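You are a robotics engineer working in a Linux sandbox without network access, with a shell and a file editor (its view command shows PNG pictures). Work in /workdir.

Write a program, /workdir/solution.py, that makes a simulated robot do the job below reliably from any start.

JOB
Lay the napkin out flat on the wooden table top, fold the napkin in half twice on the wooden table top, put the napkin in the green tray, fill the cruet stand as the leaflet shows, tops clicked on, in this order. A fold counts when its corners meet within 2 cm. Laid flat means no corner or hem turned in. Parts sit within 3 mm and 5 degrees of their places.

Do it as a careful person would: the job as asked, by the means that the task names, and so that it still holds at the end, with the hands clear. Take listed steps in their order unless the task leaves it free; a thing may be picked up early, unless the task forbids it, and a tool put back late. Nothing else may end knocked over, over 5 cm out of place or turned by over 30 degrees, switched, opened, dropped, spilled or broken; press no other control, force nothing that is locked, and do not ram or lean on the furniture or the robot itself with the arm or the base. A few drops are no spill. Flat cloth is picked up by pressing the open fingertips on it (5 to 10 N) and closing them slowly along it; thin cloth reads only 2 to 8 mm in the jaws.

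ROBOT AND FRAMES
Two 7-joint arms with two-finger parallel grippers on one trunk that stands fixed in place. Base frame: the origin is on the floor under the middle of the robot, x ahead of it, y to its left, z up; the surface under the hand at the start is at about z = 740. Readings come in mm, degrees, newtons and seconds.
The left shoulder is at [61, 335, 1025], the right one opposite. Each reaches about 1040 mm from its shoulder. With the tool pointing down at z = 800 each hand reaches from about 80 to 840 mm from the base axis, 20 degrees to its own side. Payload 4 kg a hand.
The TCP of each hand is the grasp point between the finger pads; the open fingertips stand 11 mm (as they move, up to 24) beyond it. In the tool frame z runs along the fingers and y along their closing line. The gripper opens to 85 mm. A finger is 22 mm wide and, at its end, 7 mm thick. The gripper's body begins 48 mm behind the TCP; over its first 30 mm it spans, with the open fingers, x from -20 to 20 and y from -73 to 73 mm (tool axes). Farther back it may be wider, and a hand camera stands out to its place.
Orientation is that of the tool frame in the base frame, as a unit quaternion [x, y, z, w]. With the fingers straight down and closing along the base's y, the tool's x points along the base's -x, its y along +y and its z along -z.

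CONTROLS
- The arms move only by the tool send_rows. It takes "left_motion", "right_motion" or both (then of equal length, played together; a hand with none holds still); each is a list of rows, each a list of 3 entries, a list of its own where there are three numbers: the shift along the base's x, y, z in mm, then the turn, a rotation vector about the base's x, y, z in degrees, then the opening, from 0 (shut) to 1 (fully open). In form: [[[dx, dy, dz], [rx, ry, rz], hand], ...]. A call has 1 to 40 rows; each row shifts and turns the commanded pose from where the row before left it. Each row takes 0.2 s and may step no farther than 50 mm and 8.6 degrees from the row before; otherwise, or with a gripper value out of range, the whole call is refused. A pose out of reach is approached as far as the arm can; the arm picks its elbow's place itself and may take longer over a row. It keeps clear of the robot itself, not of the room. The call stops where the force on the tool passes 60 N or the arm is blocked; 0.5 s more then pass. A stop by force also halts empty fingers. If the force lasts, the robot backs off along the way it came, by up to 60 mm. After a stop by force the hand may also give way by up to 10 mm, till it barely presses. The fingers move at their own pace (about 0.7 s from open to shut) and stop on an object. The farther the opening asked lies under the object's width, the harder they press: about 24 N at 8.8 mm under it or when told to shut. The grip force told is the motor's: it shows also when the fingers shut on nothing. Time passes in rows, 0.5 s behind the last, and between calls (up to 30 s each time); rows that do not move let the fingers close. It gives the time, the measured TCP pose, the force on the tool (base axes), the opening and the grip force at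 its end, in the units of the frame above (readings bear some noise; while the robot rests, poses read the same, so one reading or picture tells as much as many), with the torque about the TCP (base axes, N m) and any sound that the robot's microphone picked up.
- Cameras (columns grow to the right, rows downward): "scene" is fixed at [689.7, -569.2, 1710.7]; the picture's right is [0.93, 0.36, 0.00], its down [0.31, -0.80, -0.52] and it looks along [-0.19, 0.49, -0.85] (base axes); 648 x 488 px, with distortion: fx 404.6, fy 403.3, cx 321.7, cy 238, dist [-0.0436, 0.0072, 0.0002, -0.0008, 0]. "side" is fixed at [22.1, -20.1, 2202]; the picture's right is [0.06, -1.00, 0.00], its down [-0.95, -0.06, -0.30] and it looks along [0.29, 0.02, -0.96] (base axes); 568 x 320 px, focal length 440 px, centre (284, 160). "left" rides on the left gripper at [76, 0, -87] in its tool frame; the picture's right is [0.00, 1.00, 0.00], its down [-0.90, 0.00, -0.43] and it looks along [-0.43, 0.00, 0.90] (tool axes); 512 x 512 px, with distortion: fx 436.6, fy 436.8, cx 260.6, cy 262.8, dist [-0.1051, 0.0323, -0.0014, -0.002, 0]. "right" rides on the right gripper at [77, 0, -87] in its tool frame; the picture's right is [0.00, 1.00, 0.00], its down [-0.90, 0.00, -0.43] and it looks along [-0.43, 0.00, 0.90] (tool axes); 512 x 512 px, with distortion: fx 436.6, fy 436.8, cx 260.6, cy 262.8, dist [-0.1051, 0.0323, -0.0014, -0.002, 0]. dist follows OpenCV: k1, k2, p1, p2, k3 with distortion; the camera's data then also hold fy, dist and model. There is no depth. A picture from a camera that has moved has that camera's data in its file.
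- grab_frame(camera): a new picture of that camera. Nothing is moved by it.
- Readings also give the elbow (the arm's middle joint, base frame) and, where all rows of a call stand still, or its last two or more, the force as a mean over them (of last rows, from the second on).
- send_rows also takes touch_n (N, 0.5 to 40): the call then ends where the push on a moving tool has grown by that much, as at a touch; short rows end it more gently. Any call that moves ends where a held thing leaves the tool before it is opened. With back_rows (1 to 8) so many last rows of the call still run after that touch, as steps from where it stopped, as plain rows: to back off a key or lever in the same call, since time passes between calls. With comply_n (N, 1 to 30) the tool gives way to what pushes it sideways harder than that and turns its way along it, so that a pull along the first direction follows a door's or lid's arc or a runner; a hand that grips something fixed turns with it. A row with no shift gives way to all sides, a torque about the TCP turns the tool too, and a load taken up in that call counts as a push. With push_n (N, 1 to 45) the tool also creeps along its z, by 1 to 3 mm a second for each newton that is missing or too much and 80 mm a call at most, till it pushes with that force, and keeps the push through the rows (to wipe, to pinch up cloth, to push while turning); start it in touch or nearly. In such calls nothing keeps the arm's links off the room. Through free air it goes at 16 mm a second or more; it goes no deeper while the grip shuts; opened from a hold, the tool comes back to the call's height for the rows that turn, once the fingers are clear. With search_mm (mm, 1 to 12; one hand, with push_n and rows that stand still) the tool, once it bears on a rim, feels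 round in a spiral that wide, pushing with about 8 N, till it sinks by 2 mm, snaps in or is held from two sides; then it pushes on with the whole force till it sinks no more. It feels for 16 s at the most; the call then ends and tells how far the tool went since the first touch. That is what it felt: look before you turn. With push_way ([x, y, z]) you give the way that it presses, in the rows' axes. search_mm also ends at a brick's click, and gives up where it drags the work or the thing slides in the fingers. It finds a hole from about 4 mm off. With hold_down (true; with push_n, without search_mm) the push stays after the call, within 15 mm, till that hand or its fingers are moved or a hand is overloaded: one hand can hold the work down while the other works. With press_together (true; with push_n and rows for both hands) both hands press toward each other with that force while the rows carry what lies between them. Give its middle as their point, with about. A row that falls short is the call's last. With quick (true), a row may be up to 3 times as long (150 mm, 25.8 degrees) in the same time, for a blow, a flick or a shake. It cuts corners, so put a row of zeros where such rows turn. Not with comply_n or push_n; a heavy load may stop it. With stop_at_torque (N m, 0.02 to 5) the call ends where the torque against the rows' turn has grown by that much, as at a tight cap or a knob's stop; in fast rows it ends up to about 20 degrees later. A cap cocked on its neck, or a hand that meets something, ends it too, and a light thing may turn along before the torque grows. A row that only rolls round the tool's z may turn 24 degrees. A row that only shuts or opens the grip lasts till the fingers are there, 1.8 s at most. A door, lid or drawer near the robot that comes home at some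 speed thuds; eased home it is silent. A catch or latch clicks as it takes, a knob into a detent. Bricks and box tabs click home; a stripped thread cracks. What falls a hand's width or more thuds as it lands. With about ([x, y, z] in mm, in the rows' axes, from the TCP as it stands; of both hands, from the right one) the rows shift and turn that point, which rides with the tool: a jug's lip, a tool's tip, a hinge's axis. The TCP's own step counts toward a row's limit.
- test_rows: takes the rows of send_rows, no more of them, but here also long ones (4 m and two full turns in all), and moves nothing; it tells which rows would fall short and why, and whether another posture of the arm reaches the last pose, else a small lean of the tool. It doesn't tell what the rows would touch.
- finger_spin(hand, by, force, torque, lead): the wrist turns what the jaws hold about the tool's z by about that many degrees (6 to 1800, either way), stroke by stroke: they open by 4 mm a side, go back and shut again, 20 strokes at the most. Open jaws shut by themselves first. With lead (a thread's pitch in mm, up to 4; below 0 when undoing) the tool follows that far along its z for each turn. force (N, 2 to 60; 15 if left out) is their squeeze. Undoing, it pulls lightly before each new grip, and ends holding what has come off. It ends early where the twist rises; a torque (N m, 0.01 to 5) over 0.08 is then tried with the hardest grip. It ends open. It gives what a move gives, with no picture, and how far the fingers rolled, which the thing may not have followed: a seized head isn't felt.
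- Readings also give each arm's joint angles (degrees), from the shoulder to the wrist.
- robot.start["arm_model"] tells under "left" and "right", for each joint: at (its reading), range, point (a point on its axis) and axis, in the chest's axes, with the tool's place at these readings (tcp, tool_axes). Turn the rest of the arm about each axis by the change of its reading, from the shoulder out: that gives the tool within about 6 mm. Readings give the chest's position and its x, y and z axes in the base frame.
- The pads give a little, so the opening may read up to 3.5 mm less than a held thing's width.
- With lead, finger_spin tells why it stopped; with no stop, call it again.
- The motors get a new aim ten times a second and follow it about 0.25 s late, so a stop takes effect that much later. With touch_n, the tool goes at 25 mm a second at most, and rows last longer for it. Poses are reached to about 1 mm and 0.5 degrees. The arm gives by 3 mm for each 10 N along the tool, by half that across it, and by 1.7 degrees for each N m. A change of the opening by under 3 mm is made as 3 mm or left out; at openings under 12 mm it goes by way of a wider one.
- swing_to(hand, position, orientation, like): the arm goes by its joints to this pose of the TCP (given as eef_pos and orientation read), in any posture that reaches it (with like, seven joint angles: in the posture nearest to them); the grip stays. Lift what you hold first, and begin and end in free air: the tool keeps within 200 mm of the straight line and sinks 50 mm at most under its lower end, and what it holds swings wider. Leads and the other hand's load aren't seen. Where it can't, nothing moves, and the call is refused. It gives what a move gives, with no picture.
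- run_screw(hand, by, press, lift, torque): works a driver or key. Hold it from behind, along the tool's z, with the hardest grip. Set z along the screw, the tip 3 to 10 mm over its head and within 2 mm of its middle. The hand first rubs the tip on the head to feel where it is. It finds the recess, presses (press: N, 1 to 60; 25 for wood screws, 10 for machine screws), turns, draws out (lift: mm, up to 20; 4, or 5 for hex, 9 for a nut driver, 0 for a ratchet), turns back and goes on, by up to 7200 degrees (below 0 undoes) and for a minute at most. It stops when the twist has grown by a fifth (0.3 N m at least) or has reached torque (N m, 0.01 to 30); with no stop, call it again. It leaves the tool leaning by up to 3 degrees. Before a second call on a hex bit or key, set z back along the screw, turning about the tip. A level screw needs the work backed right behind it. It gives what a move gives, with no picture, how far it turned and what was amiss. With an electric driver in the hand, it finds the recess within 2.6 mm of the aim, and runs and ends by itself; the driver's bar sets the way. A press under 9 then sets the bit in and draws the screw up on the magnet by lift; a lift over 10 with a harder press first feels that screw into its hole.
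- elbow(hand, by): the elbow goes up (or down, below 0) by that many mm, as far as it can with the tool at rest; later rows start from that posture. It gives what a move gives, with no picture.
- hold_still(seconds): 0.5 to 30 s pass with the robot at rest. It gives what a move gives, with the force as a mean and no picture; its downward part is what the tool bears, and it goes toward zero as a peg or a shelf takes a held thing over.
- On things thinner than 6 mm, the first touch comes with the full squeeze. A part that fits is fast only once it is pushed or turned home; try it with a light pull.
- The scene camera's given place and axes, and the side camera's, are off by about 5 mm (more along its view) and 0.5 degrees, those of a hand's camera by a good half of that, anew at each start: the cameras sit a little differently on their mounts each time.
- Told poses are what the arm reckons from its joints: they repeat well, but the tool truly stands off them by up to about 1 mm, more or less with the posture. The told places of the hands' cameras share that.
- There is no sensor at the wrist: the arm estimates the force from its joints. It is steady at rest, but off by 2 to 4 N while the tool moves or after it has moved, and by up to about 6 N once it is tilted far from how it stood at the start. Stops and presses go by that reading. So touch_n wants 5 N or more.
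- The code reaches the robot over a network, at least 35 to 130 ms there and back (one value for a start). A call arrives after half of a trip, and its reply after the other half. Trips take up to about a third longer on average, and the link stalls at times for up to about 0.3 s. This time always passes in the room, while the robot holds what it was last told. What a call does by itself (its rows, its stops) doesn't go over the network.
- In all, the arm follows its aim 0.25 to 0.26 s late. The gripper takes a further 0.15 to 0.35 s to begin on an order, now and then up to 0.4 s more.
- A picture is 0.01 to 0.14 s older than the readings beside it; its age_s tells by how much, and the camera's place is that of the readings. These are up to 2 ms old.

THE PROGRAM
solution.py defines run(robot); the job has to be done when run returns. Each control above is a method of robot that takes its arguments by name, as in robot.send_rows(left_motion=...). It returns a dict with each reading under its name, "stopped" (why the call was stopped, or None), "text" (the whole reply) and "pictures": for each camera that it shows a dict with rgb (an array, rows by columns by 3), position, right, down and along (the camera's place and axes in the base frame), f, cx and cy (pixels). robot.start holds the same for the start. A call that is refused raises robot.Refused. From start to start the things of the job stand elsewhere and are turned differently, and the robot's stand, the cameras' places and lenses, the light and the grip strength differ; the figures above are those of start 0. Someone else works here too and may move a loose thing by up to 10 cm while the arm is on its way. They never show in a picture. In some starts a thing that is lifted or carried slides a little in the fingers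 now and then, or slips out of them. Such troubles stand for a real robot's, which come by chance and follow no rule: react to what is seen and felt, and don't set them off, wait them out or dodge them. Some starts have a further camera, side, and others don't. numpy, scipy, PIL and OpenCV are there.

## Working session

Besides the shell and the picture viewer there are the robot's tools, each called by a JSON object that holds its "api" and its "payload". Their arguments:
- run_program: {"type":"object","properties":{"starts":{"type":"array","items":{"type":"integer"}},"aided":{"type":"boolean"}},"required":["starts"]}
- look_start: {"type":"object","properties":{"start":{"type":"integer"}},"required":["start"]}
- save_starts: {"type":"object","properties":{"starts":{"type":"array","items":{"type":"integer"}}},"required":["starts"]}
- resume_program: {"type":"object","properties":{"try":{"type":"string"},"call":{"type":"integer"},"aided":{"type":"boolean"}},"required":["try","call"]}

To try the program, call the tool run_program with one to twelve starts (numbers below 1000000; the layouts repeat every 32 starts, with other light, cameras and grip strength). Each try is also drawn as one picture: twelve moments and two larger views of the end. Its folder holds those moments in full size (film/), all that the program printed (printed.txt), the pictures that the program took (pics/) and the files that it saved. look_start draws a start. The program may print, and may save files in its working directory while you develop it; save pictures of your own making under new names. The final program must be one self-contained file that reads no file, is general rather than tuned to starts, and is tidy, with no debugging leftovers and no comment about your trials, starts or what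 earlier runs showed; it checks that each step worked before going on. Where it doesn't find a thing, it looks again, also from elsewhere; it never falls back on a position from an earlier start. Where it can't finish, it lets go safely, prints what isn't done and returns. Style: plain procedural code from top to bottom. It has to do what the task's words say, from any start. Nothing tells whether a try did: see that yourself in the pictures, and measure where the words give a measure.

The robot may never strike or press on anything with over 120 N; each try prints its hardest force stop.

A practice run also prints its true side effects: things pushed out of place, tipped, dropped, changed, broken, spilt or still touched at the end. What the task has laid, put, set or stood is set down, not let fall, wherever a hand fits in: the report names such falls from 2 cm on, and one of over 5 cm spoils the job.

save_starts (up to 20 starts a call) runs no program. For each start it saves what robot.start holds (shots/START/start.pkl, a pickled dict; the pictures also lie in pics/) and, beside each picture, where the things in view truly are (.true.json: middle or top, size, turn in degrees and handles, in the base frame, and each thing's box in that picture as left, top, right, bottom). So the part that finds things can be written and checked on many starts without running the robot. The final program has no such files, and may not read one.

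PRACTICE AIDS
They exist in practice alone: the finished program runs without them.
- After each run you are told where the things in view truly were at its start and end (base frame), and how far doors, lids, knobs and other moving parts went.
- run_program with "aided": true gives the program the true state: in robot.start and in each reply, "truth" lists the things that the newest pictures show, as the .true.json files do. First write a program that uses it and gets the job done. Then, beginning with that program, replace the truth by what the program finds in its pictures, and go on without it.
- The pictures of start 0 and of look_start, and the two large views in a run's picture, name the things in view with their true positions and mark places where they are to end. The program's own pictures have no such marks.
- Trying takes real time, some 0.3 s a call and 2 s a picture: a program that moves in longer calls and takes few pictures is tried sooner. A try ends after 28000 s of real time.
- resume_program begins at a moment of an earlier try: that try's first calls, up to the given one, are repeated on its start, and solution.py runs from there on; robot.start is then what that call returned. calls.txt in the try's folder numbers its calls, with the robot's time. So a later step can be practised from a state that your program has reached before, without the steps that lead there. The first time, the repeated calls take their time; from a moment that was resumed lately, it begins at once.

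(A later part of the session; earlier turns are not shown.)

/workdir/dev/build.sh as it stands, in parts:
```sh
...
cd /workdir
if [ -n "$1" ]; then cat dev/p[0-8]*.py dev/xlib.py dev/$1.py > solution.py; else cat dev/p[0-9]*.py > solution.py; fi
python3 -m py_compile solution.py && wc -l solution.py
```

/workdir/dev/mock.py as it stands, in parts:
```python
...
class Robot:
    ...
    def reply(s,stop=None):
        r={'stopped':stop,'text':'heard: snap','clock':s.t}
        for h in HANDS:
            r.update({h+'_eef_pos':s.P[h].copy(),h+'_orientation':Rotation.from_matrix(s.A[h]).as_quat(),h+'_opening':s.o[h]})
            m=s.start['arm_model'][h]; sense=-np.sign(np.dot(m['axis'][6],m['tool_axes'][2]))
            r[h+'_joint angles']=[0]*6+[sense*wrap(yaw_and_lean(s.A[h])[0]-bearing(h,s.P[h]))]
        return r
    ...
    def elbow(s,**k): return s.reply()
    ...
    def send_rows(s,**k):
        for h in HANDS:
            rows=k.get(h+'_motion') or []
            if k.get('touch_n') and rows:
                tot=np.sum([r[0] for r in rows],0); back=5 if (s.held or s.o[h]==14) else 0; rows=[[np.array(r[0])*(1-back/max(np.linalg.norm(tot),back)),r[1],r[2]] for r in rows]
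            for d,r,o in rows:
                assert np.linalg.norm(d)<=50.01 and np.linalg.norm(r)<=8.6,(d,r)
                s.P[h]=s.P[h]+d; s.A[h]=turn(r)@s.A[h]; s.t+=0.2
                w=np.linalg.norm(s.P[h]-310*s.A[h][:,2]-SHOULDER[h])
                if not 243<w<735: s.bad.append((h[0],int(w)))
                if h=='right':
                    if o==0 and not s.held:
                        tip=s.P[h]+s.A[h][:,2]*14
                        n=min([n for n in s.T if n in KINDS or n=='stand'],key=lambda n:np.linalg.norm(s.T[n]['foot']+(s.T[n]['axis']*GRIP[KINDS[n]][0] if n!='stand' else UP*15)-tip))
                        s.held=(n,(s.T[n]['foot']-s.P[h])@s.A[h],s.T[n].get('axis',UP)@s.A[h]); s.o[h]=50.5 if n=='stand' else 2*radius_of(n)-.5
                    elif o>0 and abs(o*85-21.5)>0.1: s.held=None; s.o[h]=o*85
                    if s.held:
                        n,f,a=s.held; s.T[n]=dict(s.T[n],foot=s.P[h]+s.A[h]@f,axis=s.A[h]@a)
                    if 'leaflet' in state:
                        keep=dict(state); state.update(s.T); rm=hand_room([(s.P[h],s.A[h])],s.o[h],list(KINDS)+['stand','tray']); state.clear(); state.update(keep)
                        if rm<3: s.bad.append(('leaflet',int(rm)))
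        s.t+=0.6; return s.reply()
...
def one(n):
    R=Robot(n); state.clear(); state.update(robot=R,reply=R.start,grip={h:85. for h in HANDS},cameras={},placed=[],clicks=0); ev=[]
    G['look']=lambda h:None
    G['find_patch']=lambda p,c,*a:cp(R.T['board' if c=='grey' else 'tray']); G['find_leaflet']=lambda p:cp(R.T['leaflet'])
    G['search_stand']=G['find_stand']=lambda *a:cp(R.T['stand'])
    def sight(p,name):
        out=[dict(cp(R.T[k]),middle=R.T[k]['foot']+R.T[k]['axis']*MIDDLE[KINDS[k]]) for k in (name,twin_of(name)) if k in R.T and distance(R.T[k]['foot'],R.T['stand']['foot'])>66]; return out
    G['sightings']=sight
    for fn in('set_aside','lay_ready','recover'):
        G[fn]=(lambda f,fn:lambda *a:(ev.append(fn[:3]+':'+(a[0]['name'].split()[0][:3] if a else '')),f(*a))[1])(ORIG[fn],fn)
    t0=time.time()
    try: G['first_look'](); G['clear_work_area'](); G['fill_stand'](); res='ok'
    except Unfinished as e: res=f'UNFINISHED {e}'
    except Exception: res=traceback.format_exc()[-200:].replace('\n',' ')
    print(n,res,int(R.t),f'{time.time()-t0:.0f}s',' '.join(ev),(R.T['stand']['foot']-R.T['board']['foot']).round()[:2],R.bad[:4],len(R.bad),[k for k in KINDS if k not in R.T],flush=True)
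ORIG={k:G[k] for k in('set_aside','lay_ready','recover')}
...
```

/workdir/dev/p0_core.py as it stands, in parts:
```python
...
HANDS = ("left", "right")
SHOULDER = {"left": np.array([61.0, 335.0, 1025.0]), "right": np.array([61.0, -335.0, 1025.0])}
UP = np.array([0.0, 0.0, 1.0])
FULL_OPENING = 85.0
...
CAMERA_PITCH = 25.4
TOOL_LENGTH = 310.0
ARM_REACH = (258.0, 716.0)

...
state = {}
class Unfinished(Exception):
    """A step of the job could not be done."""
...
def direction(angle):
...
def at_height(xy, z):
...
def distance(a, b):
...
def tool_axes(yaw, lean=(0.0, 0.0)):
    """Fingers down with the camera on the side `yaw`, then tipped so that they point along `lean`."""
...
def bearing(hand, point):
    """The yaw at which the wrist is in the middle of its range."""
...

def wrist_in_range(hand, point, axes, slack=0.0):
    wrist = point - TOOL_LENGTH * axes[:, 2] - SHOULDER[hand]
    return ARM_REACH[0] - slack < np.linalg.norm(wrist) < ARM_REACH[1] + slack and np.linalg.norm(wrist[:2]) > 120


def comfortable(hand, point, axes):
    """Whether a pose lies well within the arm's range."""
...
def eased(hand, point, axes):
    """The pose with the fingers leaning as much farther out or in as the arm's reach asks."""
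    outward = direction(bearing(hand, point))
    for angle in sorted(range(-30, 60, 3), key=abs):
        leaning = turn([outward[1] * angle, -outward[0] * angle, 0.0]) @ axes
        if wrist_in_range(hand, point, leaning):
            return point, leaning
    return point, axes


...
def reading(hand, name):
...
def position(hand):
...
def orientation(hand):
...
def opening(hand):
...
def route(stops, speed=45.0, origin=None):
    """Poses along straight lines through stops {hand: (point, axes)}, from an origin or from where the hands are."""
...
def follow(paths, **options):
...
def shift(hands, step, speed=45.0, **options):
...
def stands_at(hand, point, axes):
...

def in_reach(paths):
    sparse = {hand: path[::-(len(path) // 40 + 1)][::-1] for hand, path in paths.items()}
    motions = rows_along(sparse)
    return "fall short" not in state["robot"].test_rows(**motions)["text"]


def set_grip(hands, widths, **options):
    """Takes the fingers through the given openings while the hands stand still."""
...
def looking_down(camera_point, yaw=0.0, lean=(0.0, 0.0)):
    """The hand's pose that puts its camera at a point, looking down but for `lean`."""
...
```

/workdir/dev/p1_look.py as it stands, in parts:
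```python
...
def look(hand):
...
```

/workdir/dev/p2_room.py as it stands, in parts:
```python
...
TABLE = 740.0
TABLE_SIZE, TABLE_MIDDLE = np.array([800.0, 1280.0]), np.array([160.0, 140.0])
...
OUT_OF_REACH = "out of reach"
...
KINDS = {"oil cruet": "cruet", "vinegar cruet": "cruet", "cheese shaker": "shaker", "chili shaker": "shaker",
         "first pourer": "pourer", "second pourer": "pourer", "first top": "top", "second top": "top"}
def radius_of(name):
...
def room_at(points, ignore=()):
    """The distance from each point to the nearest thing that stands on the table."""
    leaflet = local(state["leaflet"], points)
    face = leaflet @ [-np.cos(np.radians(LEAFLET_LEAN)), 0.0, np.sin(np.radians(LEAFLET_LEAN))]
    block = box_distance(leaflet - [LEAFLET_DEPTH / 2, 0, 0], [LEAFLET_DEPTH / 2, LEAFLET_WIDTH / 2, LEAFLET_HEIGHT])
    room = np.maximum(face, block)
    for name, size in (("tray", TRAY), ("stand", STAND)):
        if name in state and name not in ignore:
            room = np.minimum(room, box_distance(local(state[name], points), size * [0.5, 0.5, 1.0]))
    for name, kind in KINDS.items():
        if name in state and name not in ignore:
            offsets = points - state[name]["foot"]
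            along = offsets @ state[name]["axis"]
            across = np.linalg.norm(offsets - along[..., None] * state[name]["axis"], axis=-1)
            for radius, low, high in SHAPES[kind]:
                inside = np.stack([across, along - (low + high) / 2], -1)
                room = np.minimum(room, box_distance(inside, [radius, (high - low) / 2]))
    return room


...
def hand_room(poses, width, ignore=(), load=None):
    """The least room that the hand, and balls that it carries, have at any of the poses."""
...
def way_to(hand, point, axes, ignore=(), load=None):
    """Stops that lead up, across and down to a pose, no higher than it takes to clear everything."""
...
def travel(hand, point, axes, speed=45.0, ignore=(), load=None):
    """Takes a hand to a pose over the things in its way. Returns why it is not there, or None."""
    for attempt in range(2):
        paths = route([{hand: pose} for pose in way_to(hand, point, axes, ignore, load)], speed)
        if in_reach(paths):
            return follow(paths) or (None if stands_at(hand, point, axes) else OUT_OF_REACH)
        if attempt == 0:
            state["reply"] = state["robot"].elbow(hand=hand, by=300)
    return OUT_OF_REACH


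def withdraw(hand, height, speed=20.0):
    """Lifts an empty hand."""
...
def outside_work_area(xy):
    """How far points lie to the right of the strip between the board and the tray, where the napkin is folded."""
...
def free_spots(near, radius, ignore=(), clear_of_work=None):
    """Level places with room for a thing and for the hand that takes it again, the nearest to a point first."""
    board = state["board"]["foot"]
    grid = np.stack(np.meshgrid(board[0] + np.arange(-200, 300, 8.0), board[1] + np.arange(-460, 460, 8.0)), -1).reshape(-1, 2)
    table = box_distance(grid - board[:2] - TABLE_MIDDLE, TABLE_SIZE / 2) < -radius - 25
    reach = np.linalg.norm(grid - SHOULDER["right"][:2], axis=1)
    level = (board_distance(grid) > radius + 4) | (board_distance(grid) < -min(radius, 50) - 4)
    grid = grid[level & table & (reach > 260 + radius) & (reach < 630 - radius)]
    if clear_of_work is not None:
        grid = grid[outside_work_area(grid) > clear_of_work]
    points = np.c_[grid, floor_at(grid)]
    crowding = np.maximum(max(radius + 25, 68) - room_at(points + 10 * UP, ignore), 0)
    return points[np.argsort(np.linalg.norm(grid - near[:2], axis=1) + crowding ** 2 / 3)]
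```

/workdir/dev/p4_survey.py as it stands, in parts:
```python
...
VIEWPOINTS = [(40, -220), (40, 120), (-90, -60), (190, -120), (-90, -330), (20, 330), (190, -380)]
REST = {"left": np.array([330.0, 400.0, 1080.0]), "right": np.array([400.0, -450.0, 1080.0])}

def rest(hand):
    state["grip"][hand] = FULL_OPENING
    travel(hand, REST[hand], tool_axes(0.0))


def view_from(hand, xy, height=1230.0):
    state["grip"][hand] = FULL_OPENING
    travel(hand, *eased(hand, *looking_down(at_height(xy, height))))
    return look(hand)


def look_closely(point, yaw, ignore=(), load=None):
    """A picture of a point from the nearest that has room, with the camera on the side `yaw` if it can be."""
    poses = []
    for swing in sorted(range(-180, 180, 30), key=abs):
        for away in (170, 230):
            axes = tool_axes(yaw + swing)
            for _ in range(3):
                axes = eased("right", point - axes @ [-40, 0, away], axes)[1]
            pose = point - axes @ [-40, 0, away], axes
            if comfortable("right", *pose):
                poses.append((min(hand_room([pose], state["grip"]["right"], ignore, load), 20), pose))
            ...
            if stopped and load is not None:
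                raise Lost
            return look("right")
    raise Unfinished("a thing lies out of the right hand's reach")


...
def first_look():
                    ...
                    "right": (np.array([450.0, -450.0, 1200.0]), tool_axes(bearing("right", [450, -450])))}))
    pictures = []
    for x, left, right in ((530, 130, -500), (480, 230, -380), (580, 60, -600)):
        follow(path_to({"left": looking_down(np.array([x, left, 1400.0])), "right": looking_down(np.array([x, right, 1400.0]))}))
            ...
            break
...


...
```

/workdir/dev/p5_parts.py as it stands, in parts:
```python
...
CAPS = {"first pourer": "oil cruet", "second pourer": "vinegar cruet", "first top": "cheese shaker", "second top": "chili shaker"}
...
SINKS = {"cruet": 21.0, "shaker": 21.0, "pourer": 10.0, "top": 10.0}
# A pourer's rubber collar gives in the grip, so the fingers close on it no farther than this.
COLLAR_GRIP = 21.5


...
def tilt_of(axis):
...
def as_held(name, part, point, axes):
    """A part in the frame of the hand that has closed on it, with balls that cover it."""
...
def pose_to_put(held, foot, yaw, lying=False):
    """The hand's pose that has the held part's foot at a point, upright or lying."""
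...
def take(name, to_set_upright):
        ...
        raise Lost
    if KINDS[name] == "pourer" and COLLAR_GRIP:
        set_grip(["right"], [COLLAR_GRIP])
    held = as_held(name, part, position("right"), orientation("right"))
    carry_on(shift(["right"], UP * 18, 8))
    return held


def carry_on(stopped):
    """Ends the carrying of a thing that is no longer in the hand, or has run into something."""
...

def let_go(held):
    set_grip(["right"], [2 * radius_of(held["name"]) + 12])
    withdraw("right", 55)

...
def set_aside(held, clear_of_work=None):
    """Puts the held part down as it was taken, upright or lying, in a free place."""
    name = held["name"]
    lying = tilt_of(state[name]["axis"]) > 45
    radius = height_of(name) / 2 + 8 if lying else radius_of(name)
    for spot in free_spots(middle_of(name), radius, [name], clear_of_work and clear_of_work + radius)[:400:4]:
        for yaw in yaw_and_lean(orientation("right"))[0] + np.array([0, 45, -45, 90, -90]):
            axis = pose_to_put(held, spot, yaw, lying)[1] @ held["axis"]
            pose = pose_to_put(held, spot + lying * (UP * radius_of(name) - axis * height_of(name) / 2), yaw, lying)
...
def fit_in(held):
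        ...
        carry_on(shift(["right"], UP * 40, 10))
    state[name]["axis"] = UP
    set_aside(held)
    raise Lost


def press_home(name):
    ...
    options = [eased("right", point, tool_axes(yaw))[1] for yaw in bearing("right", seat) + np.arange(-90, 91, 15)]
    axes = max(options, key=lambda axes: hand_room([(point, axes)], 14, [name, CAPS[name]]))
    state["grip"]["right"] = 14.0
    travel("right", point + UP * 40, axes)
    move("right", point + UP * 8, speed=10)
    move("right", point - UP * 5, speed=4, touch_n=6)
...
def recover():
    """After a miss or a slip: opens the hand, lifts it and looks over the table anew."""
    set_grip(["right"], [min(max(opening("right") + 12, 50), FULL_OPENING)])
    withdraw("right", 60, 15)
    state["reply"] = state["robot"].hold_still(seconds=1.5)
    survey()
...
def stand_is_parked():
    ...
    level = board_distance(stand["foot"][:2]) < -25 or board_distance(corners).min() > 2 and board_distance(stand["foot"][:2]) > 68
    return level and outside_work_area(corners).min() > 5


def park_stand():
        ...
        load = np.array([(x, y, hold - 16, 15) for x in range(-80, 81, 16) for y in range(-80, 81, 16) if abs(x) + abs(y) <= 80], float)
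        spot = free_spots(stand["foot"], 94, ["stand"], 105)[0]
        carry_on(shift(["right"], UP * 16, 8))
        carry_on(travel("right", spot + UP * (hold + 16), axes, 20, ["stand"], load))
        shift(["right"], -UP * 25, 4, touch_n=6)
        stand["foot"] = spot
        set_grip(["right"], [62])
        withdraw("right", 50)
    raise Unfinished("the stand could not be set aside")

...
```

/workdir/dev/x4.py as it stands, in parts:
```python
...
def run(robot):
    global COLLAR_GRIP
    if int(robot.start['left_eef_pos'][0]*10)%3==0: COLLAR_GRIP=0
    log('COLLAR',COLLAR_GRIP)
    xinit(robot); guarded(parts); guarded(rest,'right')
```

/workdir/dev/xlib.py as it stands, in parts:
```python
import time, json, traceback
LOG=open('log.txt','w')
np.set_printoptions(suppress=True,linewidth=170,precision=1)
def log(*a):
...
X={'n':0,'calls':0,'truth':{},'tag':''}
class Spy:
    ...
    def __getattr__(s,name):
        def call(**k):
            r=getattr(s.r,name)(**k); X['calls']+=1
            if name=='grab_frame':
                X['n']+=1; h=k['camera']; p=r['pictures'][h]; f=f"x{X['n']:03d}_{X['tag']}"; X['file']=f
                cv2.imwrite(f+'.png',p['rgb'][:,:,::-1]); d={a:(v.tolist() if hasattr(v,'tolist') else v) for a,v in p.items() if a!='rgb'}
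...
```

View /workdir/view/m.png

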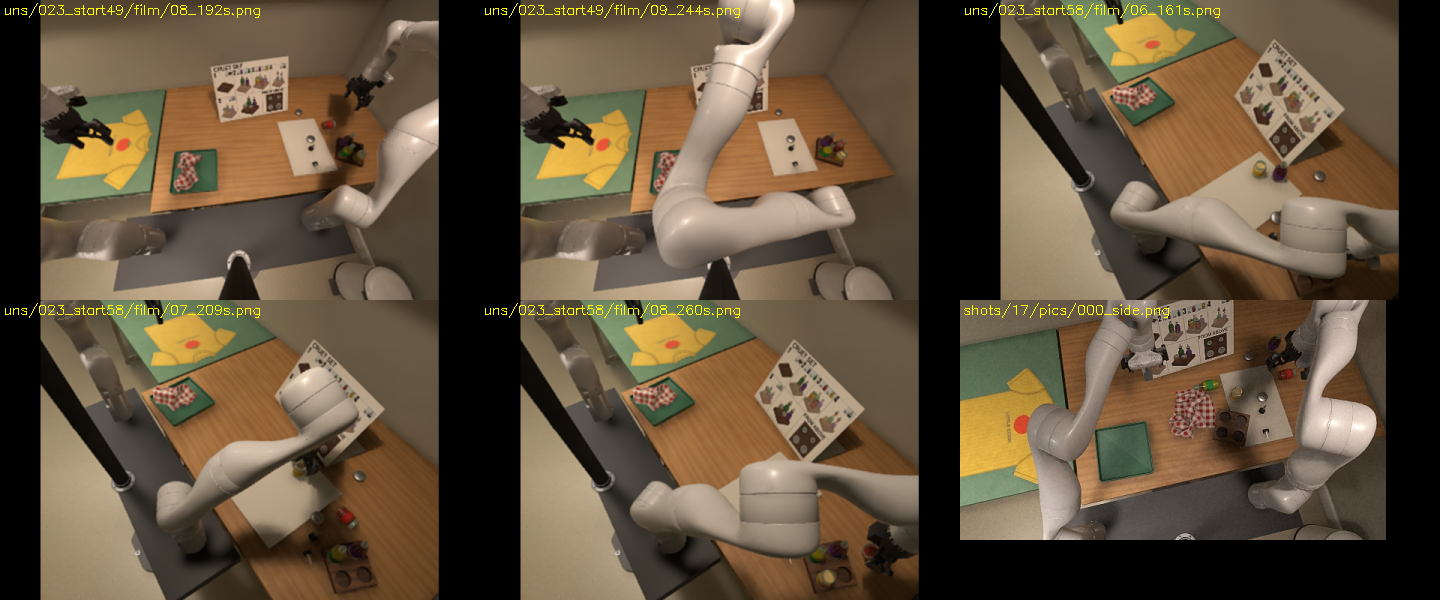

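```bash
cd /workdir
python3 - <<'E'
def sub(p,a,b,n=1):
    s=open(p).read(); assert a in s,(p,a[:60]); open(p,'w').write(s.replace(a,b) if n==0 else s.replace(a,b,n))
p='dev/p0_core.py'
sub(p,'''TOOL_LENGTH = 310.0
''','''UPPER_ARM, FOREARM, TOOL_LENGTH = 420.8, 314.3, 310.0
''')
sub(p,'''def wrist_in_range(hand, point, axes, slack=0.0):
    wrist = point - TOOL_LENGTH * axes[:, 2] - SHOULDER[hand]
    return ARM_REACH[0] - slack < np.linalg.norm(wrist) < ARM_REACH[1] + slack and np.linalg.norm(wrist[:2]) > 120
''','''def arm_shape(hand, point, axes):
    """The wrist's distance from the shoulder, and how far the upper arm leans out with the elbow at its highest."""
    wrist = point - TOOL_LENGTH * axes[:, 2] - SHOULDER[hand]
    reach = np.linalg.norm(wrist)
    spread = np.arccos(min((UPPER_ARM ** 2 + reach ** 2 - FOREARM ** 2) / (2 * UPPER_ARM * reach), 1.0))
    return reach, np.degrees(np.arccos(wrist[2] / reach) - spread)


def wrist_in_range(hand, point, axes, slack=0.0):
    """The upper arm has to stay leaning out: upright, it lets the shoulder wind round to its end stop."""
    reach, leaning = arm_shape(hand, point, axes)
    return ARM_REACH[0] - slack < reach < ARM_REACH[1] + slack and leaning > 10 - slack / 2
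''')
sub(p,"sorted(range(-30, 60, 3), key=abs)","sorted(range(-45, 60, 3), key=abs)")
sub(p,'''def in_reach(paths):''','''def raise_elbow(hand, droop=45.0):
    """Brings the elbow back up where it has sunk to one side."""
    highest = SHOULDER[hand][2] + UPPER_ARM * np.cos(np.radians(arm_shape(hand, position(hand), orientation(hand))[1]))
    if highest - reading(hand, "elbow")[2] > droop:
        state["reply"] = state["robot"].elbow(hand=hand, by=float(highest - reading(hand, "elbow")[2]))


def in_reach(paths):''')
p='dev/p2_room.py'
sub(p,'''    """The distance from each point to the nearest thing that stands on the table."""''','''    """The distance from each point to the nearest thing on the table, or to the walls at its far and right edges."""''')
sub(p,'''    room = np.maximum(face, block)
''','''    from_middle = (points[..., :2] - state["board"]["foot"][:2] - TABLE_MIDDLE) * [1, -1]
    room = np.minimum(np.maximum(face, block), (TABLE_SIZE / 2 - from_middle).min(-1))
''')
sub(p,'''    for attempt in range(2):
        paths = route([{hand: pose} for pose in way_to(hand, point, axes, ignore, load)], speed)
        if in_reach(paths):
            return follow(paths) or (None if stands_at(hand, point, axes) else OUT_OF_REACH)
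        if attempt == 0:
            state["reply"] = state["robot"].elbow(hand=hand, by=300)
    return OUT_OF_REACH
''','''    raise_elbow(hand)
    paths = route([{hand: pose} for pose in way_to(hand, point, axes, ignore, load)], speed)
    if not in_reach(paths):
        return OUT_OF_REACH
    return follow(paths) or (None if stands_at(hand, point, axes) else OUT_OF_REACH)
''')
sub(p,"(reach > 260 + radius) & (reach < 630 - radius)","(reach > 280 + radius) & (reach < 630 - radius)")
p='dev/p4_survey.py'
sub(p,'''REST = {"left": np.array([330.0, 400.0, 1080.0]), "right": np.array([400.0, -450.0, 1080.0])}''','''REST = {"left": np.array([480.0, 400.0, 1050.0]), "right": np.array([480.0, -430.0, 1050.0])}''')
sub(p,'''    travel(hand, REST[hand], tool_axes(0.0))


def view_from(hand, xy, height=1230.0):
    state["grip"][hand] = FULL_OPENING
    travel(hand, *eased(hand, *looking_down(at_height(xy, height))))
    return look(hand)
''','''    travel(hand, REST[hand], tool_axes(0.0))
    if reading(hand, "joint angles")[1] < 0 and position(hand)[2] > 1000:
        pose = {"position": REST[hand].tolist(), "orientation": Rotation.from_matrix(tool_axes(0.0)).as_quat().tolist()}
        state["reply"] = state["robot"].swing_to(hand=hand, **pose, like=[0, 20, 0, 80, 0, 80, 0])


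def view_from(hand, xy, away=490.0):
    """A picture of a place on the table, from as nearly straight above as the arm allows."""
    state["grip"][hand] = FULL_OPENING
    yaw = bearing(hand, xy)
    for tilt in sorted(range(-45, 46, 5), key=abs):
        camera = at_height(xy + direction(yaw) * away * np.sin(np.radians(tilt)), TABLE + away * np.cos(np.radians(tilt)))
        pose = looking_down(camera, yaw, -direction(yaw) * tilt)
        if comfortable(hand, *pose) and hand_room([pose], FULL_OPENING) > 20 and not travel(hand, *pose):
            break
    return look(hand)
''')
sub(p,"((530, 130, -500), (480, 230, -380), (580, 60, -600))","((570, 130, -500), (600, 230, -380), (570, 40, -600))")
sub(p,'''    pictures = []
    for x, left, right in''','''    for hand in HANDS:
        raise_elbow(hand)
    pictures = []
    for x, left, right in''')
p='dev/p5_parts.py'
sub(p,'''# A pourer's rubber collar gives in the grip, so the fingers close on it no farther than this.
COLLAR_GRIP = 21.5
''','')
sub(p,'''    if KINDS[name] == "pourer" and COLLAR_GRIP:
        set_grip(["right"], [COLLAR_GRIP])
    held = as_held(name, part, position("right"), orientation("right"))
''','''    held = state["held"] = as_held(name, part, position("right"), orientation("right"))
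''')
sub(p,'''def let_go(held):
''','''def let_go(held):
    del state["held"]
''')
sub(p,'''    """Puts the held part down as it was taken, upright or lying, in a free place."""
    name = held["name"]
    lying = tilt_of(state[name]["axis"]) > 45
''','''    """Puts the held part down in a free place: a bottle upright if the grip allows it, else as it was taken."""
    name = held["name"]
    lying = tilt_of(state[name]["axis"]) > 45 and (name in CAPS or held["axis"][2] > -0.8)
''')
sub(p,'''    state[name]["axis"] = UP
    set_aside(held)
    raise Lost
''','''    raise Lost
''')
sub(p,'''            axis = pose_to_put(held, spot, yaw, lying)[1] @ held["axis"]''','''            axis = pose_to_put(held, spot, yaw, lying)[1] @ held["axis"]''')
sub(p,'''    axes = max(options, key=lambda axes: hand_room([(point, axes)], 14, [name, CAPS[name]]))
    state["grip"]["right"] = 14.0
    travel("right", point + UP * 40, axes)
''','''    options.sort(key=lambda axes: -hand_room([(point, axes)], 14, [name, CAPS[name]]))
    state["grip"]["right"] = 14.0
    if all(travel("right", point + UP * 40, axes) for axes in options):
        raise Unfinished(f"the hand cannot get at the {name} to press it on")
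''')
sub(p,'''    """After a miss or a slip: opens the hand, lifts it and looks over the table anew."""
    set_grip(["right"], [min(max(opening("right") + 12, 50), FULL_OPENING)])
    withdraw("right", 60, 15)
''','''    """After a miss or a slip: sets down what the hand still has, lifts it and looks over the table anew."""
    if "held" in state and abs(opening("right") - 2 * radius_of(state["held"]["name"])) < 10:
        try:
            set_aside(state["held"])
        except (Lost, Unfinished):
            shift(["right"], UP * (TABLE + 20 - position("right")[2]), 5, touch_n=6)
    state.pop("held", None)
    set_grip(["right"], [min(max(opening("right") + 12, 50), FULL_OPENING)])
    withdraw("right", 60, 15)
''')
sub(p,'''    return level and outside_work_area(corners).min() > 5
''','''    return level and outside_work_area(corners).min() > 5 and 355 < distance(stand["foot"], SHOULDER["right"]) < 560
''')
sub(p,'''        spot = free_spots(stand["foot"], 94, ["stand"], 105)[0]
        carry_on(shift(["right"], UP * 16, 8))
        carry_on(travel("right", spot + UP * (hold + 16), axes, 20, ["stand"], load))
        shift(["right"], -UP * 25, 4, touch_n=6)
        stand["foot"] = spot
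''','''        carry_on(shift(["right"], UP * 16, 8))
        for spot in free_spots(stand["foot"], 94, ["stand"], 105)[:200:20]:
            if travel("right", spot + UP * (hold + 16), axes, 20, ["stand"], load) != OUT_OF_REACH:
                break
        shift(["right"], UP * (TABLE + hold - 8 - position("right")[2]), 4, touch_n=6)
        stand["foot"] = position("right") - UP * hold
''')
p='dev/x4.py'
sub(p,"    global COLLAR_GRIP\n    if int(robot.start['left_eef_pos'][0]*10)%3==0: COLLAR_GRIP=0\n    log('COLLAR',COLLAR_GRIP)\n","")
p='dev/xlib.py'
sub(p,"            r=getattr(s.r,name)(**k); X['calls']+=1\n","            r=getattr(s.r,name)(**k); X['calls']+=1\n            if 'right_eef_pos' in r: print(X['calls'],name,r['clock'],*(f\"{h[0]} {np.round(r[h+'_eef_pos'])} {np.round(r[h+'_joint angles'])}\" for h in HANDS),file=JL,flush=True)\n")
sub(p,"LOG=open('log.txt','w')","LOG=open('log.txt','w'); JL=open('joints.txt','w')")
p='dev/mock.py'
sub(p,"h+'_opening':s.o[h]})","h+'_opening':s.o[h],h+'_elbow':[0,0,2000]})")
sub(p,"if not 243<w<735: s.bad.append((h[0],int(w)))","if not 243<w<735: s.bad.append((h[0],int(w)))\n                q=arm_shape(h,s.P[h],s.A[h])[1]\n                if q<3: s.bad.append((h[0]+'q2',int(q),s.P[h].round().tolist()))")
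sub(p,"R.bad[:4]","R.bad[:1],min([b[1] for b in R.bad]+[99])")
E
cd dev; timeout 550 python3 mock.py 2>&1 | cut -c1-170
```

```text
0 ok 238 4s set:oil set:che [-120. -308.] [] 99 0 []
1 ok 231 4s set:oil set:che [ -32. -340.] [] 99 0 []
2 ok 221 4s set:oil set:che [-120. -300.] [] 99 0 []
3 ok 231 4s set:oil set:che [-121. -292.] [] 99 0 []
4 ok 230 4s set:che lay:sec [ -56. -276.] [] 99 0 []
5 ok 217 4s set:che [-120. -292.] [] 99 0 []
6 ok 219 4s set:oil set:che [ -24. -284.] [] 99 0 []
7 ok 221 4s set:oil set:che [-112.    4.] [] 99 0 []
8 ok 205 4s set:oil set:che [-75.  40.] [] 99 0 []
9 ok 236 4s set:oil set:che [-112. -292.] [('r', 224)] 99 8 []
10 ok 222 4s set:oil set:che [   0. -292.] [] 99 0 []
11 ok 229 4s set:oil set:che [ -32. -300.] [] 99 0 []
12 ok 226 4s set:oil set:che [ -64. -220.] [] 99 0 []
13 ok 224 4s set:oil set:che [ -88. -268.] [] 99 0 []
14 ok 221 4s set:oil set:che [-120. -308.] [('leaflet', 2)] 2 1 []
15 ok 211 4s set:oil set:che [-75.  40.] [] 99 0 []
16 ok 213 4s set:oil set:che [-88.   4.] [] 99 0 []
17 ok 226 3s set:oil set:che [ -80. -220.] [] 99 0 []
18 ok 223 4s set:oil set:che [ -96. -300.] [] 99 0 []
19 ok 211 4s set:che [   8. -292.] [] 99 0 []
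20 ok 232 4s set:oil set:che [-120. -292.] [] 99 0 []
21 UNFINISHED the hand cannot get at the second top 187 4s set:oil set:che [-75.  40.] [] 99 0 []
22 ok 210 4s set:oil set:che [-88.   4.] [] 99 0 []
23 ok 227 4s set:oil set:che [ -96. -220.] [('leaflet', 0)] -2 12 []
24 UNFINISHED the hand cannot get at the vinegar cruet 90 1s set:oil set:che [-112.    4.] [] 99 0 []
25 ok 228 4s set:oil set:che [  48. -220.] [] 99 0 []
26 ok 232 3s set:oil set:che [  15. -308.] [] 99 0 []
27 ok 228 4s set:oil set:che [-120. -252.] [] 99 0 []
28 ok 216 4s set:oil set:che [-88.   4.] [] 99 0 []
29 ok 233 4s set:oil set:che [ -80. -292.] [] 99 0 []
30 ok 229 4s set:oil set:che [-104. -284.] [] 99 0 []
31 ok 222 4s set:oil set:che [-120. -220.] [] 99 0 []
```

```bash
cd /workdir; cat dev/xcloth.py dev/x1.py dev/x2.py; for r in 011 015 016; do echo "=== $r"; sed -n '/^def run/,$p' runs/${r}_start2/solution.py; done; ls runs | tr '\n' ' '
```

```text
def pinch2(pts,width=38,n=3):
    hs=list(pts)
    for h in hs: state['grip'][h]=width
    follow(path_to({h:(at_height(p[0],900),p[1]) for h,p in pts.items()}))
    follow(path_to({h:(at_height(p[0],771),p[1]) for h,p in pts.items()},30))
    set_grip(hs,[width]*7,push_n=8); rd(*hs)
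    set_grip(hs,list(np.linspace(width,0,n+1)[1:]),push_n=7); rd(*hs)
    shift(hs,UP*12,10); rd(*hs)
    assert all(opening(h)>0.7 for h in hs)
def top(c=(420,-60),tag=''):
    follow(path_to({'left':looking_down(np.array([c[0],c[1],1230.])),'right':(np.array([450,-400,1000.]),tool_axes(0))}))
    return xlook('left',tag)
def stretch():
    steps={h:[(position(h)+[0,s*3*k,0],orientation(h)) for k in range(1,30)] for h,s in(('left',1),('right',-1))}
    follow(steps,touch_n=6); rd(*HANDS); log('span',distance(position('left'),position('right')))
def go(x,z,sp,lean=0,yc=None,span=None):
    P={h:position(h) for h in HANDS}
    yc=(P['left'][1]+P['right'][1])/2 if yc is None else yc; span=span or distance(P['left'],P['right'])
    follow(path_to({h:(np.array([x,yc+s*span/2,z]),tool_axes(0,(lean,0))) for h,s in(('left',1),('right',-1))},sp)); rd(*HANDS)
def unpinch(width,push=4):
    set_grip(HANDS,[0]*4,push_n=push); rd(*HANDS)
    n=3
    send({f'{h}_motion':[[[0,s*width/2/n,0],[0,0,0],width*(k+1)/n/85] for k in range(n)]+[[[0,0,0],[0,0,0],width/85]]*2 for h,s in(('left',1),('right',-1))},push_n=push); rd(*HANDS)
    for h in HANDS: state['grip'][h]=width
def carry(step,sp,z=None):
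    follow(path_to({h:(at_height(position(h)[:2]+step,position(h)[2] if z is None else z),orientation(h)) for h in HANDS},sp)); rd(*HANDS)
def pull(force=6):
    e=unit(at_height(position('left')-position('right'),0))
    follow({h:[(position(h)+e*s*2*k,orientation(h)) for k in range(1,12)] for h,s in(('left',1),('right',-1))},touch_n=force); rd(*HANDS); log('span',distance(position('left'),position('right')))
def away():
    shift(HANDS,UP*120)
    for h in HANDS: state['grip'][h]=85
def tcp_for(xy,axes): return xy-axes[:2,2]*24
def lay(step,z0,z1,n=20):
    P={h:position(h) for h in HANDS}
    follow({h:[(at_height(P[h][:2]+step*t,z1+(z0-z1)*(1-t**1.6)),orientation(h)) for t in np.linspace(0,1,n+1)] for h in HANDS}); rd(*HANDS)
def pinch2(pts,width=38):
    hs=list(pts)
    for h in hs: state['grip'][h]=width
    follow(path_to({h:(at_height(p[0],860),p[1]) for h,p in pts.items()})); rd(*hs)
    follow(path_to({h:(at_height(p[0],772),p[1]) for h,p in pts.items()},25)); rd(*hs)
    set_grip(hs,[width]*5,push_n=7); rd(*hs)
    set_grip(hs,list(np.linspace(width,0,5))+[0],push_n=7); rd(*hs)
def run(robot):
    xinit(robot)
    follow(path_to({'left':looking_down(np.array([420,-60,1300.])),'right':(np.array([450,-450,1050.]),tool_axes(0))})); rd(*HANDS)
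    C=xlook('left')
    c=np.array(things('napkin',robot.start)[0]['centre'])
    P={h:C[i][:2]+unit(c[:2]-C[i][:2])*38 for h,i in(('left',2),('right',3))}
    log(P)
    move('left',[450,100,1000],tool_axes(0))
    pinch2({h:(P[h],tool_axes(bearing(h,P[h])+wrap(heading(P[h]-c[:2])-bearing(h,P[h]),180))) for h in HANDS})
    shift(HANDS,UP*100,25); rd(*HANDS)
    follow(path_to({'left':(np.array([420,40,1120.]),tool_axes(0)),'right':(np.array([420,-160,1120.]),tool_axes(0))},30)); rd(*HANDS)
    xlook('scene')
    for k in range(8):
        follow(path_to({h:(position(h)+[0,s*6,0],orientation(h)) for h,s in(('left',1),('right',-1))},6)); rd(*HANDS)
        if k in(3,5,7): xlook('scene')
def pinch2(pts,width=38,n=3):
    hs=list(pts)
    for h in hs: state['grip'][h]=width
    follow(path_to({h:(at_height(p[0],900),p[1]) for h,p in pts.items()}))
    follow(path_to({h:(at_height(p[0],771),p[1]) for h,p in pts.items()},30))
    set_grip(hs,[width]*7,push_n=8); rd(*hs)
    set_grip(hs,list(np.linspace(width,0,n+1)[1:]),push_n=7); rd(*hs)
    shift(hs,UP*12,10); rd(*hs)
    assert all(opening(h)>0.7 for h in hs)
def top(c=(420,-60),tag=''):
    follow(path_to({'left':looking_down(np.array([c[0],c[1],1230.])),'right':(np.array([450,-400,1000.]),tool_axes(0))}))
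    return xlook('left',tag)
def stretch():
    steps={h:[(position(h)+[0,s*3*k,0],orientation(h)) for k in range(1,30)] for h,s in(('left',1),('right',-1))}
    follow(steps,touch_n=6); rd(*HANDS); log('span',distance(position('left'),position('right')))
def go(x,z,sp,lean=0,yc=None,span=None):
    P={h:position(h) for h in HANDS}
    yc=(P['left'][1]+P['right'][1])/2 if yc is None else yc; span=span or distance(P['left'],P['right'])
    follow(path_to({h:(np.array([x,yc+s*span/2,z]),tool_axes(0,(lean,0))) for h,s in(('left',1),('right',-1))},sp)); rd(*HANDS)
def unpinch(width,push=4):
    set_grip(HANDS,[0]*4,push_n=push); rd(*HANDS)
    n=3
    send({f'{h}_motion':[[[0,s*width/2/n,0],[0,0,0],width*(k+1)/n/85] for k in range(n)]+[[[0,0,0],[0,0,0],width/85]]*2 for h,s in(('left',1),('right',-1))},push_n=push); rd(*HANDS)
    for h in HANDS: state['grip'][h]=width
def carry(step,sp,z=None):
    follow(path_to({h:(at_height(position(h)[:2]+step,position(h)[2] if z is None else z),orientation(h)) for h in HANDS},sp)); rd(*HANDS)
def pull(force=6):
    e=unit(at_height(position('left')-position('right'),0))
    follow({h:[(position(h)+e*s*2*k,orientation(h)) for k in range(1,12)] for h,s in(('left',1),('right',-1))},touch_n=force); rd(*HANDS); log('span',distance(position('left'),position('right')))
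def away():
    shift(HANDS,UP*120)
    for h in HANDS: state['grip'][h]=85
def tcp_for(xy,axes): return xy-axes[:2,2]*24
def lay(step,z0,z1,n=20):
    P={h:position(h) for h in HANDS}
    follow({h:[(at_height(P[h][:2]+step*t,z1+(z0-z1)*(1-t**1.6)),orientation(h)) for t in np.linspace(0,1,n+1)] for h in HANDS}); rd(*HANDS)
def run(robot):
    xinit(robot)
    t0=time.time()
    r=robot.grab_frame(camera='left'); n=things('napkin',r)[0]; C=np.array(n['own_corners'])[:,:2]
    L=['left']
    if n['lies_open']<0.4:
        c=np.array([455.,-35.]); w=80
        state['grip']['left']=w
        move('left',at_height(c,800),tool_axes(90)); move('left',at_height(c,762),speed=20)
        set_grip(L,[w]*5,push_n=8); rd('left')
        set_grip(L,list(np.linspace(w,0,9)[1:]),push_n=8); rd('left')
        shift(L,UP*50,15); rd('left'); xlook('scene','up50'); shift(L,UP*50,25); xlook('left','up100')
        move('left',[332,219,850]); move('left',[332,219,780],speed=20); rd('left')
        set_grip(L,[0]*5,push_n=5); set_grip(L,list(np.linspace(0,85,7)[1:]),push_n=6); rd('left')
        shift(L,UP*100); top((340,200),'tray')
    else:
        R=['right']; state['grip']['right']=0; state['grip']['left']=0
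        dr=unit(C[1]-C[3]); dl=unit(C[2]-C[0])
        P={'left':(C[2],dl),'right':(C[1],dr)}
        move('left',[450,150,1000],tool_axes(0))
        follow(path_to({h:(at_height(p-d*50,800),tool_axes(heading(d)+(90 if h=='right' else -90))) for h,(p,d) in P.items()}))
        follow(path_to({h:(at_height(p-d*50,771),orientation(h)) for h,(p,d) in P.items()},15))
        follow(path_to({h:(at_height(p-d*10,768),orientation(h)) for h,(p,d) in P.items()},10))
        set_grip(HANDS,[0]*10,push_n=20); rd(*HANDS)
        away(); top((400,-60),'pressed')
    log('real',t0,time.time())
=== 011
def run(robot):
    xinit(robot); C=xlook('left')
    move('left',[450,100,1000],tool_axes(0))
    e=unit(C[3][:2]-C[0][:2]); n=np.array([e[1],-e[0]]); yaw=heading(e)-90
    pinch2({'left':(C[3][:2]-e*28+n*14,tool_axes(yaw)),'right':(C[0][:2]+e*28+n*14,tool_axes(yaw))},38,5)
    go(480,1100,35,yc=-55,span=205); stretch(); sp=distance(position('left'),position('right'))-4
    k=dict(yc=-55,span=sp)
    go(610,1085,40,**k); go(600,1050,30,**k); go(320,780,25,**k); go(290,769,15,**k)
    unpinch(38); shift(HANDS,UP*120)
    for h in HANDS: state['grip'][h]=85
    C=top((400,-60))
    move('left',[450,100,1000],tool_axes(0))
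    a=(C[3]+C[2])[:2]/2; b=(C[0]+C[1])[:2]/2; e=unit(a-b); yaw=heading(e)
    pinch2({'left':(a-e*16,tool_axes(yaw-180)),'right':(b+e*16,tool_axes(yaw))},38,5)
    def by(dx,z,sp): follow(path_to({h:(np.array([position(h)[0]+dx,position(h)[1],z]),orientation(h)) for h in HANDS},sp)); rd(*HANDS)
    by(0,930,20); xlook('scene'); by(-40,930,20); by(10,905,10); xlook('scene'); by(140,778,15); by(20,772,10); xlook('scene')
    set_grip(HANDS,[12,24]); shift(HANDS,UP*120)
    for h in HANDS: state['grip'][h]=85
    top((430,-60))
=== 015
def run(robot):
    xinit(robot)
    C=xlook('left')[:,:2]
    move('left',[400,150,1000],tool_axes(0))
    smooth(C)
    away(); C=top((400,-60),'flat')[:,:2]
    move('left',[350,100,1000],tool_axes(0))
    a=(C[3]+C[0])/2; b=(C[1]+C[2])/2; e=unit(b-a); d=np.array([-e[1],e[0]]); yaw=heading(e)
    pinch2({'left':(a+e*16,tool_axes(yaw)),'right':(b-e*16,tool_axes(yaw))},38,5)
    carry(-d*30,20,930); pull(); carry(-d*115,25,925); xlook('scene','hang'); lay(d*230,905,770); xlook('scene','laid')
    set_grip(HANDS,[12,24]); away(); C=top((400,-60),'fold1')[:,:2]
=== 016
def run(robot):
    xinit(robot)
    C=xlook('left')[:,:2]
    move('left',[400,100,1000],tool_axes(0))
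    a=(C[3]+C[0])/2; b=(C[1]+C[2])/2; e=unit(b-a); d=np.array([-e[1],e[0]]); yaw=heading(d); m=(a+b)/2
    A={'left':tool_axes(yaw,-d*12),'right':tool_axes(yaw-180,d*12)}
    pinch2({'left':(tcp_for(m+d*130,A['left']),A['left']),'right':(tcp_for(m+d*20,A['right']),A['right'])},42,5)
    carry(-e*30,20,930); carry(-e*115,25,925); xlook('scene','hang'); lay(e*230,905,773); xlook('scene','laid')
    set_grip(HANDS,[12,24]); away(); C=top((400,-60),'fold2')[:,:2]
    move('left',[400,100,1000],tool_axes(0))
    c=C.mean(0)
    A={'left':tool_axes(yaw-90,-d*15),'right':tool_axes(yaw-90,d*15)}
    A={'left':tool_axes(yaw,-d*12),'right':tool_axes(yaw-180,d*12)}
    pinch2({'left':(tcp_for(c+d*130+e*30,A['left']),A['left']),'right':(tcp_for(c+d*20+e*30,A['right']),A['right'])},42,5)
    carry(e*30,20,940); xlook('scene','hang')
    T=np.array([332,219.]); carry(T+[120,0]-(position('left')+position('right'))[:2]/2,30); lay(np.array([-180,0]),895,778)
    set_grip(HANDS,[12,24]); away(); C=top((340,200),'tray')[:,:2]
003_start0 004_start0 005_start0 006_start1 006_start13 006_start4 006_start6 007_start2 008_start2 009_start2 010_start2 011_start2 012_start2 013_start2 014_start2 015_start2 016_start2 017_start2 018_start2 019_start2 020_start0 020_start1 020_start15 020_start16 020_start17 020_start20 020_start26 020_start4 020_start5 020_start6 020_start8 020_start9 021_start32 021_start39 021_start41 021_start46 021_start49 021_start53 021_start55 021_start56 021_start58 021_start63 022_start34 023_start32 023_start36 023_start41 023_start46 023_start49 023_start53 023_start56 023_start58 
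```

```bash
cd /workdir; for r in 007 008 009 010 011 012 013 014 015 016 017 018 019; do echo -n "$r: "; ls runs/${r}_start2/*.png | xargs -n1 basename | tr '\n' ' '; echo; done; sed -n '/^def smooth/,/^def [a-z]/p' runs/015_start2/solution.py; python3 dev/mont.py view/m.png 4 0.7 runs/020_start{0,1,4,5,6,8,16,17}/x06_napkin.png
```

```text
007: film.png x01_left.png x02_scene.png x03_scene.png x04_scene.png x05_scene.png 
008: film.png x01_scene.png x02_scene.png x03_left.png 
009: film.png x01_left.png x02_scene.png x03_scene.png x04_left.png 
010: film.png x01_left.png x02_left.png x03_scene.png x04_scene.png x05_scene.png x06_left.png 
011: film.png x01_left.png x02_left.png x03_scene.png x04_scene.png x05_scene.png x06_left.png 
012: film.png x01_left.png x02_scene.png x03_scene.png x04_scene.png x05_left.png 
013: film.png x01_left.png x02_left.png 
014: film.png x01_left.png x02_left.png x03_scene.png x04_scene.png x05_left.png 
015: film.png x01_left.png x02_left.png x03_scene.png x04_scene.png x05_left.png 
016: film.png x01_left.png x02_scene.png x03_scene.png x04_left.png x05_scene.png x06_left.png 
017: film.png x01_left.png x02_left.png 
018: film.png x01_scene.png x02_left.png x03_left.png 
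019: film.png x01_left.png 
def smooth(C):
    # left hem C3-C2, right hem C0-C1
    for share in (0.18,0.82):
        a=C[3]+(C[2]-C[3])*share; b=C[0]+(C[1]-C[0])*share; e=unit(a-b); yaw=heading(e)
        for h in HANDS: state['grip'][h]=85
        P={'left':(a-e*12,tool_axes(yaw)),'right':(b+e*12,tool_axes(yaw-180))}
        follow(path_to({h:(at_height(p[0]-e*s*20,800),p[1]) for (h,p),s in zip(P.items(),(1,-1))}))
        follow(path_to({h:(at_height(p[0]-e*s*20,772),p[1]) for (h,p),s in zip(P.items(),(1,-1))},25))
        follow(path_to({h:(at_height(p[0],755),p[1]) for h,p in P.items()},10))
        set_grip(HANDS,[85]*4,push_n=5); rd(*HANDS)
        gain=(316-distance(a,b))/2
        send({f'{h}_motion':[[[*(e*s*gain/5),0],[0,0,0],1]]*5 for h,s in(('left',1),('right',-1))},push_n=4); rd(*HANDS)
        shift(HANDS,UP*45)
def lay(step,z0,z1,n=20):
```

View /workdir/view/m.png

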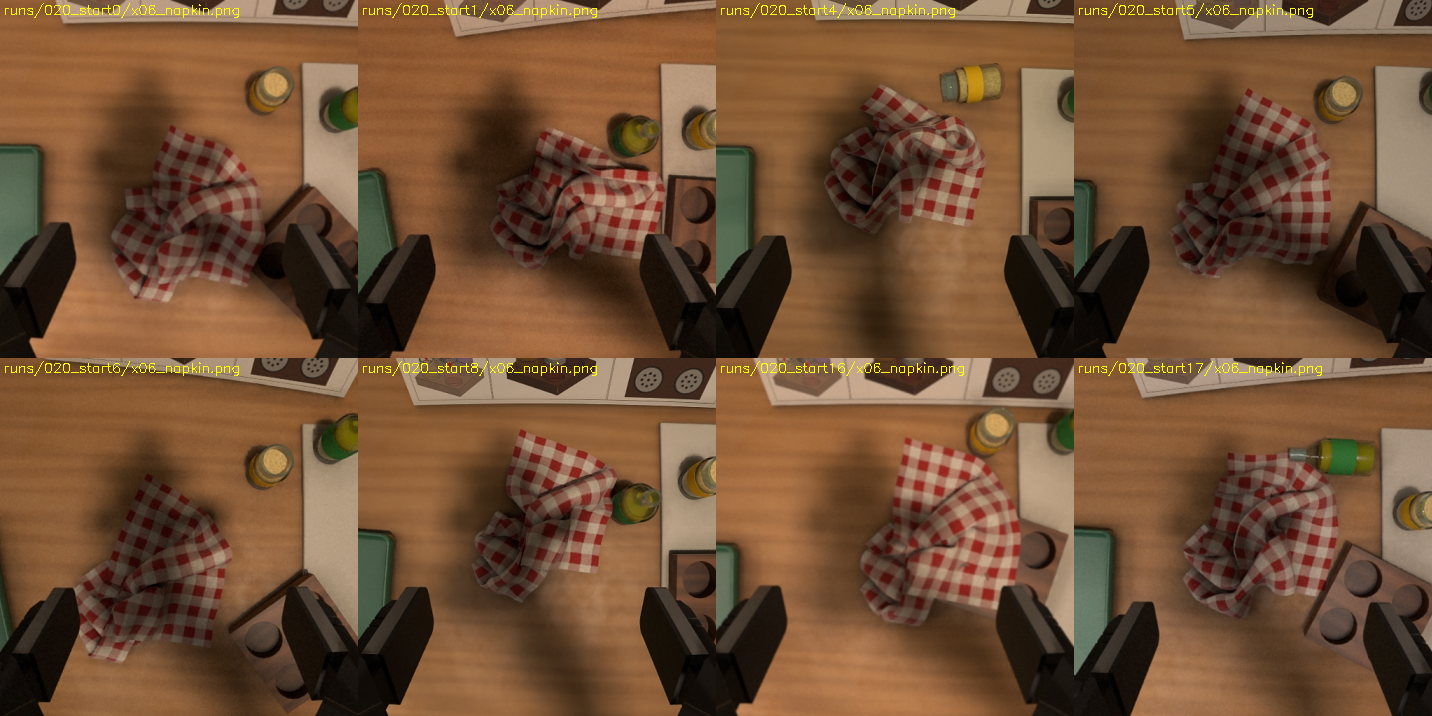

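```bash
cd /workdir; python3 dev/mont.py view/m.png 4 0.7 runs/008_start2/x03_left.png runs/009_start2/x04_left.png runs/010_start2/x06_left.png runs/011_start2/x02_left.png runs/015_start2/x02_left.png runs/015_start2/x05_left.png runs/016_start2/x04_left.png runs/018_start2/x03_left.png; for r in 008 009 010; do echo "=== $r"; sed -n '/^def run/,$p' runs/${r}_start2/solution.py; done
```

```text
=== 008
def run(robot):
    xinit(robot); rd(*HANDS)
    P={h:position(h) for h in HANDS}; R={h:orientation(h) for h in HANDS}
    def go(x,z,sp): follow(path_to({h:(np.array([x,P[h][1],z]),R[h]) for h in HANDS},sp)); rd(*HANDS)
    go(270,1080,40); go(270,1035,30); xlook('scene'); go(540,775,25); go(580,770,20); xlook('scene')
    set_grip(HANDS,[15,30,40]); shift(HANDS,UP*120)
    follow(path_to({'left':looking_down(np.array([400,-60,1250.])),'right':(np.array([450,-450,1050.]),tool_axes(0))})); rd(*HANDS)
    xlook('left')
=== 009
def run(robot):
    xinit(robot); C=xlook('left')
    move('left',[500,100,1000],tool_axes(0))
    e=unit(C[2][:2]-C[1][:2]); n=np.array([e[1],-e[0]]); yaw=heading(e)-90
    pinch2({'left':(C[2][:2]-e*26+n*12,tool_axes(yaw)),'right':(C[1][:2]+e*24+n*12,tool_axes(yaw))},30)
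    shift(HANDS,UP*250,35); rd(*HANDS)
    go(420,1100,35,yc=-64,span=215); stretch(); sp=distance(position('left'),position('right'))-4
    xlook('scene')
    go(240,1080,40,yc=-64,span=sp); go(250,1035,30,yc=-64,span=sp); go(540,780,25,yc=-64,span=sp); go(580,770,15,yc=-64,span=sp); xlook('scene')
    unpinch(30); shift(HANDS,UP*120); top()
=== 010
def run(robot):
    xinit(robot); C=xlook('left')
    move('left',[450,100,1000],tool_axes(0))
    e=unit(C[3][:2]-C[0][:2]); n=np.array([e[1],-e[0]]); yaw=heading(e)-90
    pinch2({'left':(C[3][:2]-e*24+n*12,tool_axes(yaw)),'right':(C[0][:2]+e*24+n*12,tool_axes(yaw))},30,5)
    go(480,1100,35,yc=-60,span=225); stretch(); sp=distance(position('left'),position('right'))-4
    k=dict(yc=-60,span=sp)
    go(610,1085,40,**k); go(600,1050,30,**k); go(320,780,25,**k); go(290,769,15,**k)
    unpinch(30); shift(HANDS,UP*120)
    for h in HANDS: state['grip'][h]=85
    C=top((400,-60))
    move('left',[450,100,1000],tool_axes(0))
    a=(C[3]+C[2])[:2]/2; b=(C[0]+C[1])[:2]/2; e=unit(a-b); yaw=heading(e)
    pinch2({'left':(a-e*14,tool_axes(yaw-180)),'right':(b+e*14,tool_axes(yaw))},30,5)
    def by(dx,z,sp): follow(path_to({h:(np.array([position(h)[0]+dx,position(h)[1],z]),orientation(h)) for h in HANDS},sp)); rd(*HANDS)
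    by(0,930,20); xlook('scene'); by(-40,930,20); by(10,905,10); xlook('scene'); by(140,778,15); by(20,772,10); xlook('scene')
    set_grip(HANDS,[12,24]); shift(HANDS,UP*120)
    for h in HANDS: state['grip'][h]=85
    top((430,-60))
```

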